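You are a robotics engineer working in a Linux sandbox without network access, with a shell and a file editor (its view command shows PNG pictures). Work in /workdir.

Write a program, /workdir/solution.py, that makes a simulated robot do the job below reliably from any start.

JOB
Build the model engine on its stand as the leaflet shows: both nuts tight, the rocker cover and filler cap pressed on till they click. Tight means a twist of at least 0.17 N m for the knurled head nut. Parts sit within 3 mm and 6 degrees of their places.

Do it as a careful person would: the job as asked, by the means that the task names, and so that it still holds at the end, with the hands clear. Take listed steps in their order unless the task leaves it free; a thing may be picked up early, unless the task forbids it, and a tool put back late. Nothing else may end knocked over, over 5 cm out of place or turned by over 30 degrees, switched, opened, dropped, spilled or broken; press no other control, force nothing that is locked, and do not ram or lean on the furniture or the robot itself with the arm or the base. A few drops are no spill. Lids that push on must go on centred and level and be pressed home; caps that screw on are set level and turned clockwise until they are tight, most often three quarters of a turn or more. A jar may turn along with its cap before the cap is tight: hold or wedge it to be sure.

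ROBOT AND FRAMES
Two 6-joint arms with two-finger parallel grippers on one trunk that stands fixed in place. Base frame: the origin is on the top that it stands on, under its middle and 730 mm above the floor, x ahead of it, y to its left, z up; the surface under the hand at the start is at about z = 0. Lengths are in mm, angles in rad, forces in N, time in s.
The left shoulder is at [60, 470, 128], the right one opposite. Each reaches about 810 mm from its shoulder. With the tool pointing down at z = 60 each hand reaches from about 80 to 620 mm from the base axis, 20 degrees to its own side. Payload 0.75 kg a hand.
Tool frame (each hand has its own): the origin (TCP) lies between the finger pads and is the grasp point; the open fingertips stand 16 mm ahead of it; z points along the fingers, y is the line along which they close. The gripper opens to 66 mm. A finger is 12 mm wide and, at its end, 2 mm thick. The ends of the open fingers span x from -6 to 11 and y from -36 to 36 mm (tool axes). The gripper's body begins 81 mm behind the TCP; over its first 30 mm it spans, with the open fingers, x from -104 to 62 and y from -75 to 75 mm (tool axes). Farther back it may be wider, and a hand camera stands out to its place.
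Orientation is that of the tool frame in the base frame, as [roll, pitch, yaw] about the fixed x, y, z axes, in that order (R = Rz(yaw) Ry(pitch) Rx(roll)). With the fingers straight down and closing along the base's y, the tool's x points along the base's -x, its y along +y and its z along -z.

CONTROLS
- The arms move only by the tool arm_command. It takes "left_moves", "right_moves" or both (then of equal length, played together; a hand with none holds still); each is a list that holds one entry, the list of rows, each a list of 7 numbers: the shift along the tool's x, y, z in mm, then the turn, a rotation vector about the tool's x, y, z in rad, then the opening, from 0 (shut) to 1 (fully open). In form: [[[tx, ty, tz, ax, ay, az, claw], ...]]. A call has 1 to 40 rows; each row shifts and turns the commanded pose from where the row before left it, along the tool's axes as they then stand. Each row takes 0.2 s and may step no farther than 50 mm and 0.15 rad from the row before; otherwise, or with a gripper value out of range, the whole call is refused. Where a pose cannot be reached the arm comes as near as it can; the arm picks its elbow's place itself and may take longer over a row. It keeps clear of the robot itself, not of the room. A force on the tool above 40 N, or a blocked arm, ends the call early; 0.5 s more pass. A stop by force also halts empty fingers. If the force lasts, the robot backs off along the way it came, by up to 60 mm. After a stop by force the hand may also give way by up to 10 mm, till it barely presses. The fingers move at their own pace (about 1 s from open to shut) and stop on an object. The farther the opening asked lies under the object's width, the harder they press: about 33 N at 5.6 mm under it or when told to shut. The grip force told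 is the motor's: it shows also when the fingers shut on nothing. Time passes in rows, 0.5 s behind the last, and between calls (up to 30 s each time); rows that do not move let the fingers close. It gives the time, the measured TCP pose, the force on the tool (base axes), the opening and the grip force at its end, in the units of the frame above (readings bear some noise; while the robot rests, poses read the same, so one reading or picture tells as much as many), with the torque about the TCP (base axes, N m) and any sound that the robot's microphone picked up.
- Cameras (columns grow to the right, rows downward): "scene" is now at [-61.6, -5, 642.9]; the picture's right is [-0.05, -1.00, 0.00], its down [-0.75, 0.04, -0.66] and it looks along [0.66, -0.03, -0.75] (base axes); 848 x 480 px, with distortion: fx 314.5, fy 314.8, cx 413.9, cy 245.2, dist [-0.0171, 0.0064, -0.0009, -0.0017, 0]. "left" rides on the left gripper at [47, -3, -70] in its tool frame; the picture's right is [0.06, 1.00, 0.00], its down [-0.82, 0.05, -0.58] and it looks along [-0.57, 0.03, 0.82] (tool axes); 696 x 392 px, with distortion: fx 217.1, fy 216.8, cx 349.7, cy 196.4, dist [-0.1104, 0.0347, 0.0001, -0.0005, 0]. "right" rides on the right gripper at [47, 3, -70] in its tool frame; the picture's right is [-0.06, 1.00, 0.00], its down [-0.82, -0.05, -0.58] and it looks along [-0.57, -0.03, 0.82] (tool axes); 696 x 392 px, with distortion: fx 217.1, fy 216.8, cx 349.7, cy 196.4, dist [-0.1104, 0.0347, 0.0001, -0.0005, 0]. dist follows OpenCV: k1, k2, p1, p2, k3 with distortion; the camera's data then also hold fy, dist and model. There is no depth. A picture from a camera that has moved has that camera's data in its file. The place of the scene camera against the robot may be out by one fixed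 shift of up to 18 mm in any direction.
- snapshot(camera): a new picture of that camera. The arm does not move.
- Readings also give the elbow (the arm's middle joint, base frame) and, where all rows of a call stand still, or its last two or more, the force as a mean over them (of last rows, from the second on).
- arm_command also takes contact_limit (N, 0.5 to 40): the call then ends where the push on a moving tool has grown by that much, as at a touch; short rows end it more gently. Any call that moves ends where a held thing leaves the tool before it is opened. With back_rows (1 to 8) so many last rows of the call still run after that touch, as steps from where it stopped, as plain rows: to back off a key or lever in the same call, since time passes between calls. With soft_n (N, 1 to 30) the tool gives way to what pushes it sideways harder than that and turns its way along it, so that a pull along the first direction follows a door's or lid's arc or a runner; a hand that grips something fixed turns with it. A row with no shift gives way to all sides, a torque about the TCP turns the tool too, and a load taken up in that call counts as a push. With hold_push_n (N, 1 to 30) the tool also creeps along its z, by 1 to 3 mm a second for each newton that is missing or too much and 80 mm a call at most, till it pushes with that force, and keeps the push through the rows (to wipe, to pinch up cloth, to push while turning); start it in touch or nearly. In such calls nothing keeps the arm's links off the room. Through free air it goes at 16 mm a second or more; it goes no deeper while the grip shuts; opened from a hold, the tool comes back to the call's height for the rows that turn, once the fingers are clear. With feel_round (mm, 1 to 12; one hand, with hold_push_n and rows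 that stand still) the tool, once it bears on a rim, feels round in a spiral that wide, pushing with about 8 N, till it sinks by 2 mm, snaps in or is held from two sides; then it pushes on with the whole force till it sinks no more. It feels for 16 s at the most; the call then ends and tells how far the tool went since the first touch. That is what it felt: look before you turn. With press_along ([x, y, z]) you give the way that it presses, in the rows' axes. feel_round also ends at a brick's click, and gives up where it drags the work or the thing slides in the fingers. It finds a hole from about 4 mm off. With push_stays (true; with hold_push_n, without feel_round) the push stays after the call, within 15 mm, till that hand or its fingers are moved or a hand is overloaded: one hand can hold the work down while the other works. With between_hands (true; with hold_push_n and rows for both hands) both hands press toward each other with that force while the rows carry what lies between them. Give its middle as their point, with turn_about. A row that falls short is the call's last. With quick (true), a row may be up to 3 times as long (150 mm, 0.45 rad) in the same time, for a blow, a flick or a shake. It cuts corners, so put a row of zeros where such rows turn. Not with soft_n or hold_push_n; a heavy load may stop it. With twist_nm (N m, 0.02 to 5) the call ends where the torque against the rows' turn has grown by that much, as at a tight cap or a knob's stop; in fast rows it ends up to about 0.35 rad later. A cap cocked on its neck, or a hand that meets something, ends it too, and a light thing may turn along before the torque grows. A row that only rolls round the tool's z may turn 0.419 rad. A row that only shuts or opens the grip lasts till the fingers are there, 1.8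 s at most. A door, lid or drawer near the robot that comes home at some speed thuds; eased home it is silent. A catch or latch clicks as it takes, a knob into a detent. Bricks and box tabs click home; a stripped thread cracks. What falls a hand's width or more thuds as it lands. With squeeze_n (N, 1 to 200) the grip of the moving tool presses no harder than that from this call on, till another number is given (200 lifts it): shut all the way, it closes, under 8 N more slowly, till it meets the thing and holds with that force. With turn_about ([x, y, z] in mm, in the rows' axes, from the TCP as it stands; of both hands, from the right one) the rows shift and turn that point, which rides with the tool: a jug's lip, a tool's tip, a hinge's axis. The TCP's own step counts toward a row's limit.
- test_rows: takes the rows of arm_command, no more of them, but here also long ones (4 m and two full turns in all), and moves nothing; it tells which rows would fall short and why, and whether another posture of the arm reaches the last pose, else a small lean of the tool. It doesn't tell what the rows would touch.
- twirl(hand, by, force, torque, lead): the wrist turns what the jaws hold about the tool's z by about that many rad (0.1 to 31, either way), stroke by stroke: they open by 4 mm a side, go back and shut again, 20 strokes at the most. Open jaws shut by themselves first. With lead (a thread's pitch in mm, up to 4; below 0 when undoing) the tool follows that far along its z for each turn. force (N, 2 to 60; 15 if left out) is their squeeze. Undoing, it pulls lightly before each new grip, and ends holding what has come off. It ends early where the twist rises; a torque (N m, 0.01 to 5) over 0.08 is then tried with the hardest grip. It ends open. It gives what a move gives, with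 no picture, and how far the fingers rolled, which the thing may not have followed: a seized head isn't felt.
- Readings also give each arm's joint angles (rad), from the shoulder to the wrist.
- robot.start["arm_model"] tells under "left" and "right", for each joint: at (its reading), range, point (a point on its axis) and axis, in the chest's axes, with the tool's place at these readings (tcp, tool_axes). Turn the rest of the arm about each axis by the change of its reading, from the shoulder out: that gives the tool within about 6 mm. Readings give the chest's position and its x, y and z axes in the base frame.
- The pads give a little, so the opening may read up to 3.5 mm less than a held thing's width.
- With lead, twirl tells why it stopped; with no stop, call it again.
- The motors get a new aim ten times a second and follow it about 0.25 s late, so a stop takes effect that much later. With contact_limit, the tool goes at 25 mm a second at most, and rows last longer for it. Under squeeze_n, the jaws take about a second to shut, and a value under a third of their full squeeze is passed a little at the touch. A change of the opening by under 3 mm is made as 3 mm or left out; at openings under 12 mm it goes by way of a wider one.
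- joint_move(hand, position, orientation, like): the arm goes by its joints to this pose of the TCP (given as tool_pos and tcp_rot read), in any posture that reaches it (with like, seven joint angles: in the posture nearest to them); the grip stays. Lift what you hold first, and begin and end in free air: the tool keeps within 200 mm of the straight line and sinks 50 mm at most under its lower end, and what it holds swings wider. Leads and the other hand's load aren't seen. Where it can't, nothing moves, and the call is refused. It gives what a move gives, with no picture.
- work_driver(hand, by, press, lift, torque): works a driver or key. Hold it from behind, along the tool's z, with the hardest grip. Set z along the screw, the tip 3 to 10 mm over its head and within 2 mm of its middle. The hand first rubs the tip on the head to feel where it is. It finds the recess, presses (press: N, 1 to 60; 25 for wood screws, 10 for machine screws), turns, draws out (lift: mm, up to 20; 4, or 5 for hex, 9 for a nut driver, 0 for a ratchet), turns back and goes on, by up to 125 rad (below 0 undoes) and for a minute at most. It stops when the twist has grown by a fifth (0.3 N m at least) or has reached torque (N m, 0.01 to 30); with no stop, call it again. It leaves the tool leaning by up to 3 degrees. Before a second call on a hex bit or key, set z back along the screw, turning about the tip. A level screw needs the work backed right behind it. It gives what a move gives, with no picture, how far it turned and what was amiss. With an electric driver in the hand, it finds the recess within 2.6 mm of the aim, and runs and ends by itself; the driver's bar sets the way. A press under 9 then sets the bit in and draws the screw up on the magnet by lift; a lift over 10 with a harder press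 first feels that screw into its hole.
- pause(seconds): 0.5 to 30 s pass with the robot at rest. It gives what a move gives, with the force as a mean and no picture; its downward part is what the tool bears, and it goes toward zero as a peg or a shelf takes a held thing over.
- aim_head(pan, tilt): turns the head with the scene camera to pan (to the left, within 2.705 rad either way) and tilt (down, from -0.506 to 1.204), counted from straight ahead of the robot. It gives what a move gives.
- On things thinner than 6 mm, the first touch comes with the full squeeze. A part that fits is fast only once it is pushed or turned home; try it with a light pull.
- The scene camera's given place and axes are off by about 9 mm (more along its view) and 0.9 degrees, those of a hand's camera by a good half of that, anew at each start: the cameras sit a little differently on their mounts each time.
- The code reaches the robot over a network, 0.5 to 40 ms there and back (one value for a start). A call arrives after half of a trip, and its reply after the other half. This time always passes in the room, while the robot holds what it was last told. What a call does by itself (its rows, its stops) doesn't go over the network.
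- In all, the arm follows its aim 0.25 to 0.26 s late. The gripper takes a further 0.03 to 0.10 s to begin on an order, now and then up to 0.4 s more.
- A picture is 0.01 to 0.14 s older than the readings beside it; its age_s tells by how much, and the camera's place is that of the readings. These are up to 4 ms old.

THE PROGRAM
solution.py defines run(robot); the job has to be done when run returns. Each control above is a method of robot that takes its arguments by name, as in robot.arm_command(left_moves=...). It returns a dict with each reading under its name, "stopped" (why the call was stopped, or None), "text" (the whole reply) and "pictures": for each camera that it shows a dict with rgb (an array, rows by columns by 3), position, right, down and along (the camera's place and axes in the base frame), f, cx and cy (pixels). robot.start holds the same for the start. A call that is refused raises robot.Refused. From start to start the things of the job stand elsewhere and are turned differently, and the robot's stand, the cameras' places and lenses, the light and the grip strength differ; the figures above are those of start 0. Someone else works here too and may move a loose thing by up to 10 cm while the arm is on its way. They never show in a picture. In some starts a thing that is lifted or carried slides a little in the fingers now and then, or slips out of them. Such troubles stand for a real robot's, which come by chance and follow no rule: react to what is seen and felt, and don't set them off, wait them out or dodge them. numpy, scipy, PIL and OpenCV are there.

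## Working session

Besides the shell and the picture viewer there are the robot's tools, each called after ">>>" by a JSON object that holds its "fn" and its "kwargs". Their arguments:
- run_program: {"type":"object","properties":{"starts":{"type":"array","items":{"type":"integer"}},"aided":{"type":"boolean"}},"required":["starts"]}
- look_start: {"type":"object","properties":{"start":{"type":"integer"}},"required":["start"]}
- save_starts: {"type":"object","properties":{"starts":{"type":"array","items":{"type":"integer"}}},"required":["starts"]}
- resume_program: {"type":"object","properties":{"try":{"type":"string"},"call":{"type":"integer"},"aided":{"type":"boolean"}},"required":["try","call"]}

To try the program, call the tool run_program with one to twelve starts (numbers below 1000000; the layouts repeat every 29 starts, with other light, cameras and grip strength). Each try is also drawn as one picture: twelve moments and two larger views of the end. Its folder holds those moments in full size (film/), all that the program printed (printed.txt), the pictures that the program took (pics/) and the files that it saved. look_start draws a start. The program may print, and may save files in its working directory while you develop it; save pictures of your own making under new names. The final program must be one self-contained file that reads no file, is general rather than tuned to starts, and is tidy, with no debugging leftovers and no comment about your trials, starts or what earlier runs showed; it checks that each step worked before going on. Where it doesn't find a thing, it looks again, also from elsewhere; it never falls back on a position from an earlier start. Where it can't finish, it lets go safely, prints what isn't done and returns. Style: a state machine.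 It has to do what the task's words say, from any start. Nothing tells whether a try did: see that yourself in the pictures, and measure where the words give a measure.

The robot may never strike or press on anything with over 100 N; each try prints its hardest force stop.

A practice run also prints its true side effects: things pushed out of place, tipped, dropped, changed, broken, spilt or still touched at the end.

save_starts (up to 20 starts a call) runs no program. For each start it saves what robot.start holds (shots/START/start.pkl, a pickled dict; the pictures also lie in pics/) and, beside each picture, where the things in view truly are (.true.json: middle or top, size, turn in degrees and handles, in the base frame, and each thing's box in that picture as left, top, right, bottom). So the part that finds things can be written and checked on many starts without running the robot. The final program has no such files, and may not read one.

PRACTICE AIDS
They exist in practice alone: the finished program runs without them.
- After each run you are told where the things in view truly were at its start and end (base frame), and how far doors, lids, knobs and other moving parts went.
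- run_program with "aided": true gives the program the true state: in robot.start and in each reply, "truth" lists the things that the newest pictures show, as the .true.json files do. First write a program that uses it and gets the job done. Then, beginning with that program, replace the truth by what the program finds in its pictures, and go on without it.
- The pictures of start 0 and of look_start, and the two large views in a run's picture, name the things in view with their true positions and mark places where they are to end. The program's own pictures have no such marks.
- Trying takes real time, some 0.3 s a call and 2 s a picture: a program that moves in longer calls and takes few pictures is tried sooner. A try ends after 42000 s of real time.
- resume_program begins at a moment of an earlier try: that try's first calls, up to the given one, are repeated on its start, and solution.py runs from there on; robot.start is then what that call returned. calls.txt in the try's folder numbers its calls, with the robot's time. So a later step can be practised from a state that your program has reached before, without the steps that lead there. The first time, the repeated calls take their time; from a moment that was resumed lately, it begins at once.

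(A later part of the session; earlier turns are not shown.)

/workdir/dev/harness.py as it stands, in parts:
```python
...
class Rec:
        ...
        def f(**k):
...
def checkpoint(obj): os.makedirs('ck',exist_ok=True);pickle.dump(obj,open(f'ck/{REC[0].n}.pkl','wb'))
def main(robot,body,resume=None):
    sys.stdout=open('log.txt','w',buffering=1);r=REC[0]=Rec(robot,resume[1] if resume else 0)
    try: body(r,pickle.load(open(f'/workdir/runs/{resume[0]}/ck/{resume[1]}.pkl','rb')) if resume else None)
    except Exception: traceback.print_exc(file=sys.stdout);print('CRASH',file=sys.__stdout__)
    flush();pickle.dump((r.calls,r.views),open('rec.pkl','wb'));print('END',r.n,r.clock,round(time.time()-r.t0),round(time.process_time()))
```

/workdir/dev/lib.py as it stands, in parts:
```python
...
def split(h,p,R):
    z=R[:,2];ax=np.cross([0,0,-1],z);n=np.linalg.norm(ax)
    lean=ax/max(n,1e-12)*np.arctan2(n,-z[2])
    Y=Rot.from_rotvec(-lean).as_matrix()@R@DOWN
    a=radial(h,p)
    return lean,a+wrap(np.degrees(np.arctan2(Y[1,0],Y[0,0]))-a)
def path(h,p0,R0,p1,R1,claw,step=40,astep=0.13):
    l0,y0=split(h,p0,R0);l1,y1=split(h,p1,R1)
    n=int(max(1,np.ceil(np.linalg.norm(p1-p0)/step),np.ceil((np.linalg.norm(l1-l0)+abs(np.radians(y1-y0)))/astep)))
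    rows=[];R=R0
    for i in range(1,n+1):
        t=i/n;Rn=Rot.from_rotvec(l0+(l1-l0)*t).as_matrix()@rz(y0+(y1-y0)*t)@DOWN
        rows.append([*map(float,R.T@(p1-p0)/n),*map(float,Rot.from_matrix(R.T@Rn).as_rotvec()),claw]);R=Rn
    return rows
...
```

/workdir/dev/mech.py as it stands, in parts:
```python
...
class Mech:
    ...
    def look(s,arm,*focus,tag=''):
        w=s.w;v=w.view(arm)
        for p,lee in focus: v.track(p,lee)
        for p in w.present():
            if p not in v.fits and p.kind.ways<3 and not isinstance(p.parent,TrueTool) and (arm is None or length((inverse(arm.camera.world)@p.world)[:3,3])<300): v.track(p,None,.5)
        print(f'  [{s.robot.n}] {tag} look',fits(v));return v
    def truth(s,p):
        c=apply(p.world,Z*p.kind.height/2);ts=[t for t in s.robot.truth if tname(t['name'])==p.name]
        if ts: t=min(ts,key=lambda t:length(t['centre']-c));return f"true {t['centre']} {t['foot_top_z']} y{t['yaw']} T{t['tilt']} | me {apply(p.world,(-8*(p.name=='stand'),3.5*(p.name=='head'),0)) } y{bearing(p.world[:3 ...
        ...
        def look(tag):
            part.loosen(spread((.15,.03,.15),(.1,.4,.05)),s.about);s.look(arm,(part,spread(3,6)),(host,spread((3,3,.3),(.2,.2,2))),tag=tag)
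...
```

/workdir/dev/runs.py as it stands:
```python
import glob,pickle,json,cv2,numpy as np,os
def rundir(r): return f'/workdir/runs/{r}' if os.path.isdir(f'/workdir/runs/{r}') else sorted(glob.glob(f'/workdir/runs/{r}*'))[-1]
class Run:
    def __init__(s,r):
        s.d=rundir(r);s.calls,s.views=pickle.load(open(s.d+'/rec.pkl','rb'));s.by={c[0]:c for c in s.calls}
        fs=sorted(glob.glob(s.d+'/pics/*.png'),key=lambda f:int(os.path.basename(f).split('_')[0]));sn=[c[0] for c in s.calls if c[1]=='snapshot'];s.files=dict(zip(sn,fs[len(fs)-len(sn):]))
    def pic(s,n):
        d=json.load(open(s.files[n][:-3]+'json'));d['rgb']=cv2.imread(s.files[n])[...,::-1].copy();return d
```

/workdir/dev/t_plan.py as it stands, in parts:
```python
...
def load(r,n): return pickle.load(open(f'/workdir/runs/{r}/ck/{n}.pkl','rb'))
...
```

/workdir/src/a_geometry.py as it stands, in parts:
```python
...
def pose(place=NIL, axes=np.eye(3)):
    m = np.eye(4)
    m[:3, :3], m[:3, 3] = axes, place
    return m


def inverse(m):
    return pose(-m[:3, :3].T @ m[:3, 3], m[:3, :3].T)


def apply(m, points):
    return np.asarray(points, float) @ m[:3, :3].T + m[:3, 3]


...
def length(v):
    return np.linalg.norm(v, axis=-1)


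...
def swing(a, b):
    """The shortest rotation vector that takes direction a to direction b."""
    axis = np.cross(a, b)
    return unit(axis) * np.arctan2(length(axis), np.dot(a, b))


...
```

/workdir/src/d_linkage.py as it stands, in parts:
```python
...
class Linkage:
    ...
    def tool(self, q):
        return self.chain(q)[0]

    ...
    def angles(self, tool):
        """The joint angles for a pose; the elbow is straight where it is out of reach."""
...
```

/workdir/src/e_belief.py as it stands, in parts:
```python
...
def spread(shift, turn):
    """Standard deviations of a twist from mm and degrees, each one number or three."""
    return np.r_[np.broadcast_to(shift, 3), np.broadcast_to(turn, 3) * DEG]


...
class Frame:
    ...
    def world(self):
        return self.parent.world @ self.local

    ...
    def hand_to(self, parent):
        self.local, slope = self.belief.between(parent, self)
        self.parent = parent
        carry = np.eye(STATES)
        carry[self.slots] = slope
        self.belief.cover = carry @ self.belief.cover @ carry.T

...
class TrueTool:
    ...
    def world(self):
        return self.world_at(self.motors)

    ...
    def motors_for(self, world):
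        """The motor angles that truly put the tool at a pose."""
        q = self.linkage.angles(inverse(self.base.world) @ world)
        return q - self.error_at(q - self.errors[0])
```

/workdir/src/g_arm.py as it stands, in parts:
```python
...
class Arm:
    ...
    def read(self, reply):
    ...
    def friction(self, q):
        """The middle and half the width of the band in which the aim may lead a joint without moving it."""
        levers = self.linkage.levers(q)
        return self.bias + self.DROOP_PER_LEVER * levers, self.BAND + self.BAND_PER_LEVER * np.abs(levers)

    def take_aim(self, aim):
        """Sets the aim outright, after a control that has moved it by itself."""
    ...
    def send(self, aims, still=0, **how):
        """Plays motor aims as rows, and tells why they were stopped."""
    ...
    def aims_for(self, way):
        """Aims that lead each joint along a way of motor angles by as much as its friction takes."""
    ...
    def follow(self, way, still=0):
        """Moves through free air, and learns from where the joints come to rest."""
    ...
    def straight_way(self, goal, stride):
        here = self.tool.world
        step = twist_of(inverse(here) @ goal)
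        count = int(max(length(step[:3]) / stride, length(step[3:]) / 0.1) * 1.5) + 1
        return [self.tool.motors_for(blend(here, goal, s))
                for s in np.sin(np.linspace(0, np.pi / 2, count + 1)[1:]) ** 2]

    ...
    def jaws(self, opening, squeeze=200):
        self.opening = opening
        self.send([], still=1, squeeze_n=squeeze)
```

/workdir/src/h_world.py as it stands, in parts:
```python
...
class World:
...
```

```bash
cd /workdir && cat > dev/x_jit.py <<'E'
from harness import *
from j_plan import *
def body(robot,_):
    w=World(robot);a=w.arms[0];T=pose((300,60,130),DOWN);q0=a.linkage.angles(T);a.take_aim(q0);a.send([],3)
    def test(name,f,n=14):
        a.take_aim(q0+.05);a.take_aim(q0);a.send([],3);Q=[a.motors];P=[a.reading[:3,3]];t0=robot.clock
        for i in range(n): a.read(f(i));Q.append(a.motors);P.append(a.reading[:3,3])
        print(name,f'{(robot.clock-t0)/n:.2f}s','step rms',np.diff(P,axis=0).std(0),'q rms',np.diff(Q,axis=0).std(0)*1e3,'lead end',(q0-Q[-1])*1e3,'\n   ',length(np.diff(P,axis=0)))
    cmd=lambda row,**k:robot.arm_command(left_moves=[row],**k)
    test('still',lambda i:cmd([[0,0,0,0,0,0,1]]))
    test('tiny shift',lambda i:cmd([[.01*(-1)**i,0,0,0,0,0,1]]))
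    test('tiny turn',lambda i:cmd([[0,0,0,0,0,.0005*(-1)**i,1]]))
    test('.3 shift',lambda i:cmd([[.3*(-1)**i,0,0,0,0,0,1]]))
    test('.3 there and back',lambda i:cmd([[.3,0,0,0,0,0,1],[-.3,0,0,0,0,0,1]]))
    test('tiny x8',lambda i:cmd([[.01,0,0,0,0,0,1],[-.01,0,0,0,0,0,1]]*4))
    test('up10 and back',lambda i:cmd([[0,0,-10,0,0,0,1],[0,0,0,0,0,0,1],[0,0,5,0,0,0,1],[0,0,3,0,0,0,1],[0,0,2,0,0,0,1]]))
    test('diag and back',lambda i:cmd([[6,6,-10,0,0,0,1],[0,0,0,0,0,0,1],[-3,-3,5,0,0,0,1],[-2,-2,3,0,0,0,1],[-1,-1,2,0,0,0,1]]))
    test('tiny limit',lambda i:cmd([[.01*(-1)**i,0,0,0,0,0,1]],contact_limit=30))
    test('tiny quick',lambda i:cmd([[.01*(-1)**i,0,0,0,0,0,1]],quick=True))
    test('joint',lambda i:(a.take_aim(q0),a.reply)[1])
    test('joint away back',lambda i:(a.take_aim(q0+.05),a.take_aim(q0),a.reply)[2])
    test('pause',lambda i:robot.pause(seconds=.5))
    a.take_aim(q0)
    for j in range(6):
        for mode in('joint','rows'):
            a.take_aim(q0-.05*np.eye(6)[j]);a.take_aim(q0);Q=[a.motors];q=q0.copy()
            for i in range(12):
                q=q+.002*np.eye(6)[j]
                a.take_aim(q) if mode=='joint' else a.send([q])
                Q.append(a.motors)
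            print(j,mode,np.diff(Q,axis=0)[:,j]*1e3,'others',np.diff(Q,axis=0).std(0)*1e3)
E
cat > solution.py <<'E'
import sys; sys.path[:0]=['/workdir/dev']
import harness,x_jit
def run(robot): harness.main(robot,x_jit.body)
E
```

```text
(no output)
```

>>> {"fn": "run_program", "kwargs": {"starts": [0]}}

```text
start 0: the program ran to its end; ended at 354 s after 406 calls; force stops 0; side effects: none; picture: runs/014_start0/film.png
truly, at the start (base frame, mm): engine display stand middle [251.0, -35.0, 70.0], turned 23.0 degrees; model engine block middle [455.0, 153.0, 30.0], turned -90.0 degrees; model piston middle [228.0, 156.0, 21.0], turned -90.0 degrees; model piston middle [249.0, 97.0, 21.0], turned 94.0 degrees; model piston middle [537.0, 340.0, 12.0], turned -63.0 degrees; model piston middle [295.0, 154.0, 21.0], turned 113.0 degrees; model head gasket middle [370.0, 153.0, 19.0], turned -90.0 degrees; model cylinder head middle [439.0, -264.0, 28.0], turned -90.0 degrees; model air cleaner middle [488.0, -399.0, 18.0], turned -121.0 degrees; model exhaust stack middle [334.0, -250.0, 39.0], turned -57.0 degrees; model radiator core middle [430.0, 271.0, 54.0], turned -90.0 degrees; model oil filter middle [199.0, 209.0, 26.0], turned 88.0 degrees; knurled head nut middle [214.0, -359.0, 16.0], turned 41.0 degrees; knurled head nut middle [317.0, -192.0, 16.0], turned -154.0 degrees; model rocker cover middle [300.0, -396.0, 21.0], turned 31.0 degrees; model filler cap middle [253.0, -299.0, 16.0], turned 89.0 degrees
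truly, at the end (base frame, mm): engine display stand middle [251.0, -35.0, 70.0], turned 23.0 degrees; model engine block middle [455.0, 153.0, 30.0], turned -90.0 degrees; model piston middle [228.0, 156.0, 21.0], turned -90.0 degrees; model piston middle [249.0, 97.0, 21.0], turned 94.0 degrees; model piston middle [537.0, 340.0, 12.0], turned -63.0 degrees; model piston middle [275.0, 204.0, 21.0], turned 119.0 degrees; model head gasket middle [370.0, 153.0, 19.0], turned -90.0 degrees; model cylinder head middle [439.0, -264.0, 28.0], turned -90.0 degrees; model air cleaner middle [488.0, -399.0, 18.0], turned -121.0 degrees; model exhaust stack middle [334.0, -250.0, 39.0], turned -57.0 degrees; model radiator core middle [430.0, 271.0, 54.0], turned -90.0 degrees; model oil filter middle [199.0, 209.0, 26.0], turned 88.0 degrees; knurled head nut middle [214.0, -359.0, 16.0], turned 41.0 degrees; knurled head nut middle [317.0, -192.0, 16.0], turned -154.0 degrees; model rocker cover middle [300.0, -396.0, 21.0], turned 31.0 degrees; model filler cap middle [253.0, -299.0, 16.0], turned 89.0 degrees
```

```bash
cd /workdir && cat runs/014*/log.txt
```

```text
still 0.72s step rms [0. 0. 0.] q rms [0.  0.1 0.1 0.  0.1 0. ] lead end [ -2.3 -34.3 -14.9   0.3  -5.2  -6.6] 
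    [0.  0.  0.  0.1 0.  0.  0.1 0.  0.  0.  0.  0.  0.  0. ]
tiny shift 0.72s step rms [0. 0. 0.] q rms [0.  0.1 0.1 0.  0.1 0. ] lead end [ -1.9 -33.7 -14.8   0.3  -5.8  -6.2] 
    [0.  0.  0.  0.  0.  0.  0.  0.  0.  0.  0.1 0.  0.1 0. ]
tiny turn 0.72s step rms [0.1 0.2 0.5] q rms [0.  0.3 1.2 0.1 0.3 0.2] lead end [ -0.1 -32.1 -12.2  -3.2  -2.3  -5.6] 
    [0.  0.  0.  0.1 0.  0.  0.  0.  0.  2.1 0.  0.  0.  0. ]
.3 shift 0.72s step rms [0. 0. 0.] q rms [0.1 0.1 0.2 0.  0.1 0.1] lead end [ -1.8 -32.7 -13.9   1.2  -2.4  -6.2] 
    [0.  0.  0.  0.  0.  0.  0.  0.  0.1 0.  0.  0.1 0.  0.1]
.3 there and back 0.92s step rms [0.1 0.1 0.1] q rms [0.3 0.4 0.6 0.9 0.9 0.7] lead end [ -0.9 -34.3 -11.8  -1.2  -5.1  -4.8] 
    [0.  0.4 0.4 0.  0.  0.  0.  0.  0.  0.  0.1 0.1 0.1 0.1]
tiny x8 2.12s step rms [0.1 0.  0. ] q rms [0.1 0.1 0.1 0.  0.1 0.1] lead end [ -0.7 -37.2 -11.9  -1.7  -8.6  -4.7] 
    [0.  0.  0.  0.  0.  0.  0.  0.  0.2 0.  0.1 0.  0.  0. ]
up10 and back 1.53s step rms [0.6 0.8 1.8] q rms [0.4 1.7 4.1 0.6 2.  0.6] lead end [  0.2 -25.9   0.   -2.1  -1.4  -1.2] 
    [7.7 1.6 0.3 0.5 0.1 0.3 0.7 0.9 0.4 0.6 1.5 1.4 0.7 0.7]
diag and back 1.53s step rms [0.4 0.5 3.1] q rms [0.8 6.1 2.2 0.1 2.1 1.4] lead end [  4.  -10.7 -13.2  -4.   -6.9   6. ] 
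    [11.9  0.4  0.5  0.3  0.6  1.   1.2  1.4  1.6  1.   1.2  0.6  0.8  0.3]
tiny limit 0.72s step rms [0. 0. 0.] q rms [0. 0. 0. 0. 0. 0.] lead end [ -3.4 -32.7 -18.2   2.6  -3.6  -6.1] 
    [0. 0. 0. 0. 0. 0. 0. 0. 0. 0. 0. 0. 0. 0.]
tiny quick 0.72s step rms [0. 0. 0.] q rms [0.1 0.3 0.5 0.3 0.6 0.1] lead end [ -0.8 -34.  -17.   -3.3  -3.5  -5.4] 
    [0.  0.1 0.  0.  0.  0.  0.  0.  0.  0.  0.  0.  0.  0. ]
joint 0.72s step rms [0. 0. 0.] q rms [0.  0.  0.1 0.  0.1 0. ] lead end [ -0.8 -34.6 -12.7   1.9  -4.5  -5.4] 
    [0.  0.  0.  0.  0.  0.  0.1 0.  0.  0.  0.  0.  0.  0. ]
joint away back 1.57s step rms [0.5 0.5 0.4] q rms [1.5 1.7 2.6 1.7 3.2 2.8] lead end [ -3.  -34.9 -17.1  -0.1  -6.8  -7.3] 
    [2.2 0.7 0.4 0.6 0.3 0.6 0.5 0.5 0.4 0.5 0.7 0.8 0.2 1. ]
pause 1.01s step rms [0. 0. 0.] q rms [0.  0.  0.1 0.  0.1 0. ] lead end [ -0.3 -35.5 -14.4  -1.6  -7.9  -3.3] 
    [0.  0.  0.  0.  0.  0.  0.  0.  0.  0.1 0.  0.  0.  0. ]
0 joint [ 0.   0.9 -0.9  4.1  0.3  3.7  3.   3.5  2.   1.8  3.5  3.7] others [1.6 0.5 0.8 1.5 2.4 0.9]
0 rows [ 0.4  0.  -0.9  3.6  0.7  1.1  4.3  1.4  1.9  2.3  1.4  1.7] others [1.4 0.6 0.8 0.9 0.9 0.9]
1 joint [ 4.   1.8  1.4  0.9  2.7  0.   3.7  2.8  0.9  6.2  0.5 -0.8] others [0.5 1.9 1.3 1.3 2.6 1.6]
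1 rows [ 1.7  3.2 -0.1  1.9  1.6  1.7  1.7  7.8  1.7  0.9  2.7  3.8] others [0.5 1.9 1.3 1.3 4.6 0.7]
2 joint [2.8 3.9 4.7 0.  3.3 0.  6.3 0.  4.5 0.  4.  4.2] others [0.5 0.7 2.1 0.6 0.6 0.5]
2 rows [ 9.   1.1  1.4 -0.1  2.6  0.2  3.2  0.3  1.7 -0.1  4.2  0.7] others [0.4 0.7 2.5 2.3 4.1 0.8]
3 joint [ 2.2 11.8 -0.   0.   0.   0.2  0.   0.   8.3  6.1  0.2  0. ] others [0.2 0.4 0.7 3.9 2.2 2. ]
3 rows [0.9 0.  0.  5.2 2.5 5.6 0.  0.  5.4 0.  0.1 1. ] others [0.4 0.6 0.9 2.2 2.8 1.4]
4 joint [ 3.2  0.2  0.   7.8  0.   0.   0.   0.3  9.8  0.   0.  -1.4] others [0.4 0.6 0.9 0.8 3.4 0.5]
4 rows [ 0.4  0.   0.  10.6  0.   0.3  0.   0.  11.2  0.   0.   0. ] others [0.2 0.4 1.2 0.3 4.1 0.2]
5 joint [ 0.9  1.6  9.6  0.   0.   0.   0.3  0.2 12.5  1.9  0.   0. ] others [0.3 0.4 0.6 0.9 3.1 4. ]
5 rows [-1.3 11.7 -0.5 -0.1  0.   0.   7.6  2.   0.   0.   0.  10.9] others [0.3 0.5 0.8 0.7 3.1 4.5]
END 406 354.5 199 3
```

```bash
cd /workdir
ls runs/013_start13/ck; python3 -c "
import pickle;d=pickle.load(open('shots/0/start.pkl','rb'));print(d['arm_model']['right']['range'])"
cat > dev/x_nut.py <<'E'
from mech import *
def body(robot,s):
    w=s.w;arm=w.arms[1];part=[p for p in w.parts if p.parent is arm.tool][0];at=KIND['nut'].seats[1];host=w.stand
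    def st(tag):
        m=inverse(host.world@pose(at))@arm.tool.world;r=arm.reply
        print(f'[{robot.n}] {tag}',apply(m,12*Z),m[:2,2]/DEG,'q5 %.3f lead %.0f'%(arm.motors[5],1e3*(arm.aim[5]-arm.motors[5])),'F',arm.force,'M',r['right_moment'],'w',arm.width,r['right_finger_force'],r['clock'])
        return m
    def roll(by,step=.4,**k):
        n=int(abs(by)/step-1e-6)+1;arm.read(robot.arm_command(right_moves=[[[0,0,0,0,0,by/n,arm.opening/66]]*n],**k));arm.aim=arm.aim+by*np.eye(6)[5]
        if arm.reply['stopped']: st('stop');arm.take_aim(arm.motors+arm.friction(arm.motors)[0]);return True
    def tr(): s.look(arm,(w.stand,spread((3,3,.3),(.2,.2,2))));print('    ',s.truth(part)[:60],s.truth(w.stand))
    for i in range(8):
        arm.send(arm.aims_for(arm.straight_way(pose(-3*Z)@arm.tool.world,4)),1);st('down')
        if arm.force[2]>6: break
    part.hand_to(host);tr();h=apply(inverse(host.world@pose(at))@arm.tool.world,12*Z)[2]
    for i in range(7):
        arm.jaws(31);roll(-2.7-arm.aim[5]);st('back')
        for j in range(3):
            m=inverse(host.world@pose(at))@arm.tool.world
            if length(apply(m,12*Z)[:2])<.8 and abs(apply(m,12*Z)[2]-h)<1.5: break
            goal=host.world@pose(at)@pose(h*Z,rot(swing(m[:3,2],-Z))@m[:3,:3])@pose(-12*Z);q=arm.tool.motors_for(goal)
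            arm.follow([arm.tool.motors_for(pose(d*Z)@goal) for d in(10,10,5,2,0)]);st('centre')
        arm.jaws(0,8);st('shut');checkpoint(s)
        stop=roll(5.4,twist_nm=.07);st('fwd');tr();h=max(h-1,9)
        if stop: break
    arm.jaws(31);roll(-2-arm.aim[5]);arm.jaws(0);st('hard');tr()
    for i in range(40):
        roll(.04);st('tight')
        if i%4==3: tr()
    arm.jaws(31);tr()
E
cat > solution.py <<'E'
import sys; sys.path[:0]=['/workdir/dev']
import harness,x_nut
def run(robot): harness.main(robot,x_nut.body,('013_start13',325))
E
```

```text
268.pkl
291.pkl
297.pkl
303.pkl
325.pkl
331.pkl
333.pkl
335.pkl
337.pkl
339.pkl
341.pkl
343.pkl
345.pkl
[[-3.05433, 3.05433], [-1.81514, 1.22173], [0.0, 0.0], [0.03491, 3.10669], [-3.05433, 3.05433], [-1.8326, 2.19911], [-3.05433, 3.05433]]
```

>>> {"fn": "resume_program", "kwargs": {"try": "013_start13", "call": 325, "aided": true}}

```text
start 13: the program ran to its end; ended at 549 s after 106 calls; force stops 0; side effects: cylinder head is still touched; picture: runs/015_start13/film.png
truly, at the start (base frame, mm): engine display stand middle [207.0, -33.0, 68.0], turned -168.0 degrees; model engine block middle [472.0, 165.0, 30.0], turned -91.0 degrees; model piston middle [222.0, 209.0, 21.0], turned 7.0 degrees; model piston middle [378.0, 1.0, 21.0], turned 76.0 degrees; model piston middle [238.0, 84.0, 21.0], turned 61.0 degrees; model piston middle [216.0, 271.0, 21.0], turned 18.0 degrees; model head gasket middle [387.0, 167.0, 19.0], turned -91.0 degrees; model cylinder head middle [446.0, -251.0, 28.0], turned -91.0 degrees; model air cleaner middle [499.0, -370.0, 18.0], turned -10.0 degrees; model exhaust stack middle [298.0, -344.0, 39.0], turned -35.0 degrees; model radiator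 core middle [450.0, 284.0, 54.0], turned -91.0 degrees; model oil filter middle [370.0, 70.0, 26.0], turned 15.0 degrees; knurled head nut middle [426.0, -406.0, 16.0], turned 161.0 degrees; knurled head nut middle [258.0, -389.0, 16.0], turned -164.0 degrees; model rocker cover middle [346.0, -224.0, 21.0], turned -91.0 degrees; model filler cap middle [292.0, -170.0, 16.0], turned 129.0 degrees
truly, at the end (base frame, mm): engine display stand middle [200.0, -30.0, 68.0], turned -170.0 degrees; model engine block middle [192.0, -31.0, 72.0], turned 10.0 degrees; model piston middle [239.0, 84.0, 21.0], turned 61.0 degrees; model piston middle [216.0, 271.0, 21.0], turned 18.0 degrees; model head gasket middle [192.0, -32.0, 94.0], turned 10.0 degrees; model cylinder head middle [192.0, -34.0, 114.0], turned -170.0 degrees; model air cleaner middle [499.0, -370.0, 18.0], turned -10.0 degrees; model exhaust stack middle [298.0, -344.0, 39.0], turned -35.0 degrees; model radiator core middle [287.0, -14.0, 70.0], turned 10.0 degrees; model oil filter middle [237.0, 19.0, 41.0], turned -20.0 degrees; knurled head nut middle [239.0, -38.0, 126.0], turned 78.0 degrees; knurled head nut middle [135.0, -41.0, 120.0], turned -114.0 degrees; model rocker cover middle [347.0, -224.0, 21.0], turned -91.0 degrees; model filler cap middle [292.0, -170.0, 16.0], turned 129.0 degrees; engine project board middle [353.0, -44.0, 12.0], turned -91.0 degrees; silicone tub middle [647.0, 443.0, 50.0], turned -76.0 degrees
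```

```bash
cd /workdir && cat runs/015*/log.txt | grep -v " look " | cut -c1-200
```

```text
[326] down [ 0.4  1.6 15.4] [-0.1  1.2] q5 -0.458 lead 6 F [0.7 0.  1.2] M [0.0, 0.05, 0.03] w 21.9 33.4 415.1
[327] down [ 1.6  1.  14.7] [-0.1  1.2] q5 -0.457 lead 6 F [-0.3 -0.7  9.4] M [-0.19, -0.11, 0.02] w 21.9 32.7 416.2
     true [142.0, -46.0, 126.0] [119.0, 134.0] y-76.0 T2 | me [14 true [206.0, -33.0, 68.0] [4.0, 133.0] y-168.0 T2 | me [207.9 -33.5   7.2] y-167.4 T1.0
[330] back [ 1.4  0.1 10.6] [-0.1  1.3] q5 -2.691 lead -9 F [0.  1.6 1.5] M [-0.09, 0.0, -0.02] w 30.8 0.0 419.2
[331] centre [ 2.2 -1.7 15.3] [ 0.  -0.3] q5 -2.699 lead 1 F [-0.1  0.8  2.2] M [-0.04, -0.04, 0.05] w 30.8 0.0 420.8
[332] centre [-0.2 -0.  15.2] [-0.3  0.1] q5 -2.702 lead 0 F [-0.2  1.1  2.2] M [-0.08, 0.0, 0.07] w 30.8 0.2 422.3
[333] shut [-0.  -0.2 14.5] [-0.2  0. ] q5 -2.702 lead 1 F [-0.8  1.1  1.2] M [-0.06, -0.03, -0.01] w 22.2 8.2 423.6
[334] fwd [ 1.5 -0.9 12.4] [0.2 0. ] q5 2.685 lead 14 F [-1.4 -0.3  0.7] M [0.03, 0.08, 0.03] w 21.1 4.9 429.4
     true [142.0, -47.0, 126.0] [119.0, 133.0] y-9.0 T1 | me [142 true [206.0, -33.0, 68.0] [5.0, 132.0] y-167.0 T1 | me [208.  -33.5   7.2] y-167.4 T1.0
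[337] back [-1.1  1.1 11.6] [-0.1  0.6] q5 -2.687 lead -13 F [-0.2  0.1  1.1] M [-0.01, 0.06, -0.06] w 31.0 0.1 434.0
[338] centre [ 0.4 -0.3 13.5] [ 0.1 -0.1] q5 -2.691 lead 6 F [0.  0.8 2.8] M [-0.08, -0.01, 0.01] w 31.0 0.1 435.5
[339] shut [ 1.   0.3 12.5] [ 0.2 -0.1] q5 -2.689 lead 4 F [ 0.3 -0.9  0.6] M [-0.01, -0.04, -0.01] w 21.7 7.4 436.9
[340] fwd [ 1.5  0.  11.7] [0.2 0. ] q5 2.704 lead 12 F [-0.6 -1.3  0.6] M [0.0, 0.09, 0.07] w 21.5 7.1 441.0
     true [142.0, -47.0, 125.0] [118.0, 132.0] y40.0 T1 | me [142 true [206.0, -33.0, 68.0] [5.0, 132.0] y-167.0 T1 | me [208.  -33.6   7.2] y-167.3 T1.0
[343] back [ 0.2  0.6 10.1] [0.1 0.3] q5 -2.697 lead -3 F [0.1 1.6 1.7] M [-0.03, -0.03, -0.02] w 31.4 0.2 445.7
[344] centre [ 0.8 -0.2 13.1] [0.2 0.2] q5 -2.699 lead 4 F [0.6 2.2 1.2] M [-0.07, -0.02, 0.07] w 31.4 0.0 447.2
[345] shut [ 0.5 -0.2 10.6] [0.3 0.3] q5 -2.698 lead 3 F [-0.4  1.3  4.7] M [-0.08, 0.0, -0.05] w 21.9 7.4 448.6
[346] fwd [ 1.3 -0.9  9.9] [0.3 0.2] q5 2.686 lead 19 F [-0.2  2.6  4.4] M [-0.08, 0.02, 0.06] w 21.9 7.1 453.5
     true [142.0, -47.0, 124.0] [117.0, 131.0] y90.0 T1 | me [142 true [206.0, -33.0, 68.0] [5.0, 132.0] y-167.0 T1 | me [208.  -33.6   7.2] y-167.3 T1.0
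[349] back [ 1.2 -0.5  9. ] [0.4 0.2] q5 -2.686 lead -14 F [-0.4  2.   1.1] M [-0.06, 0.08, -0.04] w 30.8 0.0 458.1
[350] centre [-1.4  0.1 10.3] [-0.2  0. ] q5 -2.692 lead 8 F [0.1 0.5 1.1] M [-0.07, -0.01, 0.0] w 30.8 0.0 459.7
[351] centre [-0.3  0.3 11.1] [0.2 0.1] q5 -2.683 lead 1 F [0.2 0.7 2.9] M [-0.07, -0.05, -0.01] w 30.8 0.0 461.2
[352] shut [0.5 0.  9.7] [0.3 0.2] q5 -2.684 lead 2 F [1.  0.4 2.8] M [-0.01, -0.07, -0.05] w 22.4 8.9 462.8
[353] fwd [ 1.5 -0.2  9.3] [0.2 0.3] q5 2.710 lead 8 F [-0.6 -1.9  0.9] M [0.06, 0.1, 0.07] w 22.4 9.0 468.1
     true [142.0, -47.0, 123.0] [116.0, 131.0] y141.0 T1 | me [14 true [206.0, -33.0, 68.0] [5.0, 132.0] y-167.0 T1 | me [208.  -33.6   7.2] y-167.3 T1.0
[356] back [1.5 0.3 8. ] [0.3 0.5] q5 -2.687 lead -13 F [-0.3 -0.5  0.9] M [-0.04, 0.0, -0.1] w 31.4 0.0 472.8
[357] centre [-0.9  0.4 10.5] [-0.1  0.2] q5 -2.696 lead 9 F [0.4 0.7 1.8] M [-0.06, -0.06, 0.01] w 31.4 0.1 474.3
[358] centre [-0.1 -0.3  9.8] [0.2 0.2] q5 -2.692 lead 3 F [-0.6  1.   1.9] M [-0.09, 0.0, -0.03] w 31.4 0.1 475.9
[359] shut [ 0.1 -0.8  8.3] [0.3 0.2] q5 -2.693 lead 4 F [-0.3  0.8  5.6] M [-0.1, -0.04, -0.06] w 22.4 8.2 477.2
[360] fwd [ 2.9 -3.2  6.1] [ 0.3 -0.2] q5 2.696 lead 15 F [1.  5.3 0.3] M [-0.03, 0.03, 0.08] w 20.9 8.8 482.6
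     true [140.0, -47.0, 123.0] [116.0, 130.0] y-143.0 T1 | me [1 true [204.0, -32.0, 68.0] [5.0, 131.0] y-167.0 T1 | me [208.  -33.6   7.3] y-167.3 T1.0
[363] back [1.6 1.7 5.8] [0.5 0.9] q5 -2.687 lead -13 F [-0.6 -2.2  0.6] M [-0.01, 0.06, -0.04] w 31.0 0.1 487.2
[364] centre [-0.2  0.   8.3] [-0.1 -0. ] q5 -2.693 lead 9 F [-0.4  0.6  2.4] M [-0.04, -0.02, 0.05] w 31.0 0.0 488.8
[365] centre [ 0.5 -0.3  9.1] [0.2 0. ] q5 -2.692 lead 3 F [-0.1  0.5  1. ] M [-0.02, -0.01, -0.05] w 31.0 0.0 490.3
[366] shut [ 2.1 -1.6  7.8] [ 0.4 -0.1] q5 -2.690 lead 1 F [-1.3  1.1  0.3] M [0.11, 0.03, 0.05] w 21.7 7.0 491.9
[367] fwd [ 3.3 -1.5  7.1] [0.5 0. ] q5 2.700 lead 11 F [-0.9  1.5  1. ] M [0.0, 0.07, 0.07] w 21.5 6.3 495.3
     true [140.0, -47.0, 122.0] [114.0, 129.0] y-95.0 T1 | me [14 true [204.0, -32.0, 68.0] [5.0, 131.0] y-167.0 T1 | me [208.  -33.6   7.2] y-167.3 T1.1
[370] back [0.5 0.3 6.1] [0.3 0.3] q5 -2.687 lead -13 F [0.1 1.6 0.9] M [-0.03, 0.02, -0.08] w 31.4 0.1 499.9
[371] centre [-1.1  0.3  8. ] [-0.2  0.2] q5 -2.690 lead 6 F [0.4 0.7 3.3] M [-0.06, -0.02, 0.05] w 31.4 0.0 501.5
[372] centre [0.5 0.4 8.5] [0.2 0.2] q5 -2.687 lead -1 F [0.6 1.3 2. ] M [-0.07, -0.01, 0.01] w 31.4 0.0 503.0
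[373] shut [ 2.5 -1.3  7.7] [0.4 0. ] q5 -2.686 lead -1 F [-1.7  1.5  0.8] M [-0.04, 0.05, -0.01] w 22.0 6.7 504.4
[374] fwd [ 3.2 -1.4  6.7] [0.5 0. ] q5 2.698 lead 15 F [-0.3 -0.1  0.6] M [-0.03, 0.06, 0.06] w 21.9 6.1 509.3
     true [140.0, -46.0, 121.0] [113.0, 128.0] y-47.0 T1 | me [14 true [204.0, -32.0, 68.0] [4.0, 132.0] y-167.0 T1 | me [207.9 -33.7   7.2] y-167.3 T1.1
[378] hard [ 2.  -0.1  5.2] [0.5 0.2] q5 -2.000 lead -0 F [-0.2  1.2  0.4] M [0.1, 0.02, -0.06] w 20.9 32.9 514.5
     true [139.0, -47.0, 121.0] [113.0, 128.0] y-46.0 T1 | me [14 true [202.0, -32.0, 68.0] [5.0, 131.0] y-167.0 T1 | me [207.9 -33.7   7.2] y-167.3 T1.1
[380] tight [ 2. -0.  5.] [0.4 0.3] q5 -1.965 lead 5 F [-0.1 -0.1  0.2] M [0.05, 0.01, 0.09] w 20.7 33.5 515.5
[381] tight [ 2. -0.  5.] [0.4 0.3] q5 -1.926 lead 6 F [-0.8 -1.1  0.7] M [0.23, 0.05, 0.07] w 20.7 32.6 516.2
[382] tight [2.  0.2 5. ] [0.4 0.4] q5 -1.886 lead 6 F [-0.5 -0.1 -0.1] M [0.25, 0.06, 0.1] w 20.7 32.8 516.9
[383] tight [1.9 0.3 5. ] [0.4 0.4] q5 -1.846 lead 6 F [-0.7 -2.4 -0.6] M [0.27, 0.05, 0.14] w 20.7 33.1 517.7
     true [138.0, -47.0, 121.0] [113.0, 128.0] y-56.0 T1 | me [14 true [202.0, -32.0, 68.0] [4.0, 132.0] y-166.0 T1 | me [207.9 -33.7   7.2] y-167.3 T1.0
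[385] tight [1.8 0.4 5. ] [0.4 0.4] q5 -1.809 lead 9 F [-0.4  0.   5.4] M [0.06, 0.01, 0.13] w 20.7 33.1 518.6
[386] tight [1.9 0.4 5. ] [0.4 0.4] q5 -1.766 lead 6 F [-0.6  0.2  4.9] M [0.18, 0.01, 0.19] w 20.7 32.8 519.3
[387] tight [1.9 0.4 5. ] [0.4 0.4] q5 -1.729 lead 9 F [-0.6  1.6  4.7] M [0.21, 0.03, 0.18] w 20.7 33.1 520.0
[388] tight [2.  0.4 5. ] [0.3 0.4] q5 -1.684 lead 4 F [-0.7 -0.1  3.8] M [0.18, 0.01, 0.16] w 20.7 32.8 520.8
     true [138.0, -47.0, 121.0] [113.0, 128.0] y-65.0 T1 | me [14 true [202.0, -32.0, 68.0] [4.0, 132.0] y-167.0 T1 | me [207.9 -33.7   7.2] y-167.3 T1.0
[390] tight [1.9 0.5 5. ] [0.4 0.4] q5 -1.650 lead 10 F [-1.   0.6  4.1] M [0.18, 0.01, 0.16] w 20.7 33.0 521.7
[391] tight [2.  0.5 5. ] [0.4 0.5] q5 -1.604 lead 4 F [-0.6  0.3  3.9] M [0.22, 0.03, 0.23] w 20.7 33.2 522.4
[392] tight [2.1 0.3 5. ] [0.4 0.4] q5 -1.570 lead 10 F [-0.9  0.7  3.3] M [0.14, 0.02, 0.21] w 20.7 32.8 523.1
[393] tight [2.1 0.4 5. ] [0.4 0.5] q5 -1.527 lead 7 F [-0.3  0.4  3.8] M [0.18, 0.02, 0.21] w 20.7 33.1 523.9
     true [138.0, -46.0, 121.0] [113.0, 128.0] y-74.0 T1 | me [14 true [202.0, -32.0, 68.0] [4.0, 132.0] y-167.0 T1 | me [207.8 -33.7   7.2] y-167.3 T1.0
[395] tight [1.5 0.8 5.2] [0.3 0.4] q5 -1.489 lead 9 F [0.1 0.5 3.1] M [0.15, 0.08, 0.26] w 20.7 33.1 524.8
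[396] tight [1.5 0.9 5.2] [0.2 0.5] q5 -1.450 lead 10 F [-0.5 -0.4  2.7] M [0.04, 0.1, 0.27] w 20.7 33.0 525.5
[397] tight [1.4 0.8 5.6] [0.2 0.5] q5 -1.414 lead 14 F [-0.7  0.1  2.5] M [0.11, 0.0, 0.32] w 20.7 32.7 526.3
[398] tight [1.4 0.8 5.6] [0.3 0.5] q5 -1.377 lead 17 F [-0.8 -0.5  2.9] M [0.12, 0.01, 0.33] w 20.7 33.4 527.0
     true [138.0, -46.0, 121.0] [113.0, 128.0] y-83.0 T1 | me [14 true [202.0, -32.0, 68.0] [4.0, 132.0] y-167.0 T1 | me [207.8 -33.7   7.2] y-167.3 T1.0
[400] tight [0.7 1.3 5.3] [0.1 0.5] q5 -1.331 lead 11 F [-1.4 -0.8  2.4] M [0.08, 0.08, 0.35] w 20.7 32.9 528.0
[401] tight [0.6 1.4 5.3] [0.1 0.5] q5 -1.295 lead 15 F [0.1 0.  3.6] M [0.11, 0.03, 0.39] w 20.9 32.9 528.7
[402] tight [0.7 1.4 5.3] [0.1 0.5] q5 -1.264 lead 24 F [1.3 0.8 0.2] M [0.05, -0.05, 0.34] w 21.1 32.8 529.4
[403] tight [0.7 1.5 5.3] [0.1 0.5] q5 -1.211 lead 11 F [-1.1 -0.6  2.3] M [0.15, 0.01, 0.12] w 20.9 32.9 530.2
     true [137.0, -45.0, 121.0] [113.0, 128.0] y-87.0 T1 | me [14 true [201.0, -32.0, 68.0] [4.0, 132.0] y-168.0 T1 | me [207.8 -33.7   7.2] y-167.3 T1.0
[405] tight [0.1 2.3 5.2] [-0.   0.6] q5 -1.169 lead 9 F [-0.9 -0.3  2.8] M [0.15, 0.01, 0.16] w 20.7 33.0 531.1
[406] tight [0.2 2.4 5.2] [0.  0.6] q5 -1.136 lead 16 F [-1.4 -2.   0.5] M [0.26, -0.24, 0.27] w 20.9 33.0 531.8
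[407] tight [0.3 2.4 5.2] [0.  0.6] q5 -1.096 lead 16 F [-0.6 -1.1 -0.3] M [0.11, 0.0, 0.27] w 20.9 33.0 532.6
[408] tight [0.4 2.2 5.2] [0.  0.6] q5 -1.055 lead 15 F [-0.3 -1.9  0.4] M [0.06, 0.05, 0.27] w 20.9 33.7 533.3
     true [137.0, -45.0, 121.0] [113.0, 128.0] y-93.0 T2 | me [14 true [201.0, -31.0, 68.0] [4.0, 132.0] y-168.0 T1 | me [207.8 -33.7   7.2] y-167.3 T1.0
[410] tight [0.4 2.6 5.3] [-0.   0.7] q5 -1.015 lead 15 F [-0.4 -1.5 -0.8] M [0.07, 0.03, 0.28] w 20.9 33.1 534.3
[411] tight [0.5 2.3 5. ] [0.  0.7] q5 -0.976 lead 16 F [-1.1 -1.4 -0.1] M [0.05, 0.09, 0.31] w 20.9 33.0 535.0
[412] tight [0.7 2.3 5. ] [0.  0.6] q5 -0.935 lead 15 F [-1.3  0.8  2.3] M [0.07, 0.08, 0.39] w 20.9 32.8 535.8
[413] tight [0.9 2.3 5. ] [-0.   0.7] q5 -0.898 lead 18 F [-2.1  0.   1.2] M [0.07, 0.08, 0.35] w 20.9 33.1 536.5
     true [137.0, -44.0, 120.0] [113.0, 128.0] y-102.0 T2 | me [1 true [201.0, -31.0, 68.0] [4.0, 132.0] y-169.0 T1 | me [207.8 -33.7   7.2] y-167.3 T1.0
[415] tight [1.  2.7 4.9] [-0.1  0.7] q5 -0.856 lead 16 F [-1.6  0.   1.6] M [0.07, 0.09, 0.38] w 20.9 33.2 537.6
[416] tight [1.2 2.6 4.9] [-0.   0.7] q5 -0.817 lead 17 F [-1.9 -0.6  0.4] M [0.04, 0.1, 0.37] w 20.9 32.9 538.3
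[417] tight [1.4 3.  4.9] [-0.   0.9] q5 -0.766 lead 6 F [-1.3 -1.1  3.2] M [0.1, -0.02, 0.06] w 20.5 33.4 539.1
[418] tight [1.5 3.7 4.8] [0.  0.9] q5 -0.727 lead 7 F [-2.  -2.6  5.1] M [0.06, -0.02, 0.16] w 20.1 33.1 539.8
     true [136.0, -43.0, 120.0] [113.0, 128.0] y-107.0 T1 | me [1 true [201.0, -31.0, 68.0] [4.0, 132.0] y-169.0 T1 | me [207.8 -33.7   7.2] y-167.4 T1.1
[420] tight [1.6 4.5 4.8] [0.2 1.2] q5 -0.686 lead 6 F [-2.2 -2.3  3.7] M [0.07, -0.04, 0.07] w 19.8 33.6 541.0
[421] tight [2.2 4.4 5. ] [0.3 1.1] q5 -0.643 lead 3 F [-0.3 -0.8  1.6] M [0.08, -0.11, 0.13] w 19.6 32.8 541.7
[422] tight [2.5 4.4 5.1] [0.3 1.1] q5 -0.608 lead 8 F [-2.3 -4.3  7.3] M [0.05, -0.06, 0.25] w 19.4 32.7 542.4
[423] tight [2.7 4.1 5. ] [0.4 1.1] q5 -0.573 lead 13 F [-2.  -1.6  5. ] M [-0.02, -0.05, 0.23] w 19.2 32.4 543.2
     true [136.0, -42.0, 120.0] [113.0, 128.0] y-107.0 T1 | me [1 true [200.0, -30.0, 68.0] [4.0, 131.0] y-170.0 T1 | me [207.7 -33.7   7.2] y-167.4 T1.1
[425] tight [3.1 3.5 5. ] [0.4 0.9] q5 -0.539 lead 19 F [-2.  -0.3  2. ] M [-0.01, -0.07, 0.38] w 19.4 32.8 544.3
[426] tight [3.3 3.5 5. ] [0.4 0.9] q5 -0.500 lead 20 F [-1.7 -3.   0.6] M [0.06, -0.09, 0.38] w 19.4 32.8 545.1
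[427] tight [3.7 3.4 5. ] [0.4 0.8] q5 -0.461 lead 21 F [-2.2 -2.4 -0.3] M [0.09, -0.1, 0.41] w 19.4 33.3 545.8
[428] tight [4.1 3.6 5. ] [0.6 0.9] q5 -0.415 lead 15 F [-3.3 -4.   3.1] M [0.14, -0.14, 0.23] w 19.2 33.2 546.5
     true [135.0, -41.0, 120.0] [113.0, 128.0] y-114.0 T1 | me [1 true [200.0, -30.0, 68.0] [4.0, 131.0] y-170.0 T1 | me [205.7 -32.4   7.2] y-168.8 T1.0
     true [135.0, -41.0, 120.0] [113.0, 128.0] y-114.0 T2 | me [1 true [200.0, -30.0, 68.0] [4.0, 131.0] y-170.0 T1 | me [205.6 -32.3   7.3] y-168.9 T1.0
END 431 548.8 752 8
```

```bash
cd /workdir
python3 - <<'E'
import json,numpy as np
for s in range(29):
    T={}
    for c in ['scene','left','right']:
        for t in json.load(open(f'shots/{s}/pics/000_{c}.true.json'))['things']: T[(t['name'],tuple(t['centre']))]=t
    o=[]
    for (n,c),t in sorted(T.items()):
        r=min(np.hypot(c[0]-60,c[1]-y) for y in(470,-470))
        if 'stand' not in n and (t['tilt'] or r>560 or r<200 or t['foot_top_z'][0]<5): o.append(f"{n.split()[-1]}({c[0]:.0f},{c[1]:.0f} r{r:.0f}"+(f" T{t['tilt']}" if t['tilt'] else '')+')')
    print(s,len(T),' '.join(o))
E
```

```text
0 16 nut(214,-359 r190) piston(537,340 r494)
1 16 cap(500,-445 r441) piston(245,355 r218 T90) piston(462,353 r419 T90) piston(537,209 r544)
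2 16 nut(396,-458 r336 T180)
3 16 filter(379,352 r340) piston(424,352 r383)
4 16 cleaner(425,-430 r367 T25) piston(540,292 r512)
5 16 
6 16 piston(299,362 r262 T90) piston(552,320 r514 T90)
7 16 board(362,-47 r520) filter(176,103 r385 T90)
8 16 filter(549,289 r521 T90) piston(403,349 r364)
9 16 piston(177,124 r365 T90) piston(406,359 r363 T90)
10 16 piston(467,349 r425 T90) piston(541,286 r515)
11 16 piston(406,353 r365 T90) cover(410,-436 r352 T12)
12 16 cleaner(361,-433 r303 T25) piston(177,23 r462 T90) piston(274,351 r245)
13 16 piston(378,1 r567)
14 16 nut(506,-446 r447)
15 16 filter(538,352 r492)
16 16 cleaner(428,-446 r369 T14) filter(529,345 r485) piston(175,49 r436 T90)
17 16 piston(370,370 r326 T90)
18 16 cover(305,-427 r249 T18)
19 16 piston(321,363 r282 T90)
20 16 stack(171,-297 r206 T90) piston(540,221 r541)
21 16 nut(222,-366 r193) cover(475,-440 r416 T10)
22 16 nut(189,-314 r202 T54) filter(266,352 r237)
23 16 board(362,-47 r520) cleaner(214,-343 r200)
24 16 cap(405,-437 r347 T38)
25 16 nut(299,-444 r240)
26 16 board(362,-47 r520)
27 16 nut(230,-391 r187)
28 16 piston(229,344 r211 T90) piston(379,349 r341)
```

```bash
cd /workdir && python3 - <<'E'
import sys;sys.path[:0]=['dev']
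from runs import *
R=Run('012_start13');n=min(R.files);im=cv2.imread(R.files[n]);print(n,im.shape)
cv2.imwrite('pics/a.png',cv2.resize(im[130:400,150:720],None,fx=2.2,fy=2.2,interpolation=cv2.INTER_CUBIC))
E
```

```text
4 (480, 848, 3)
```

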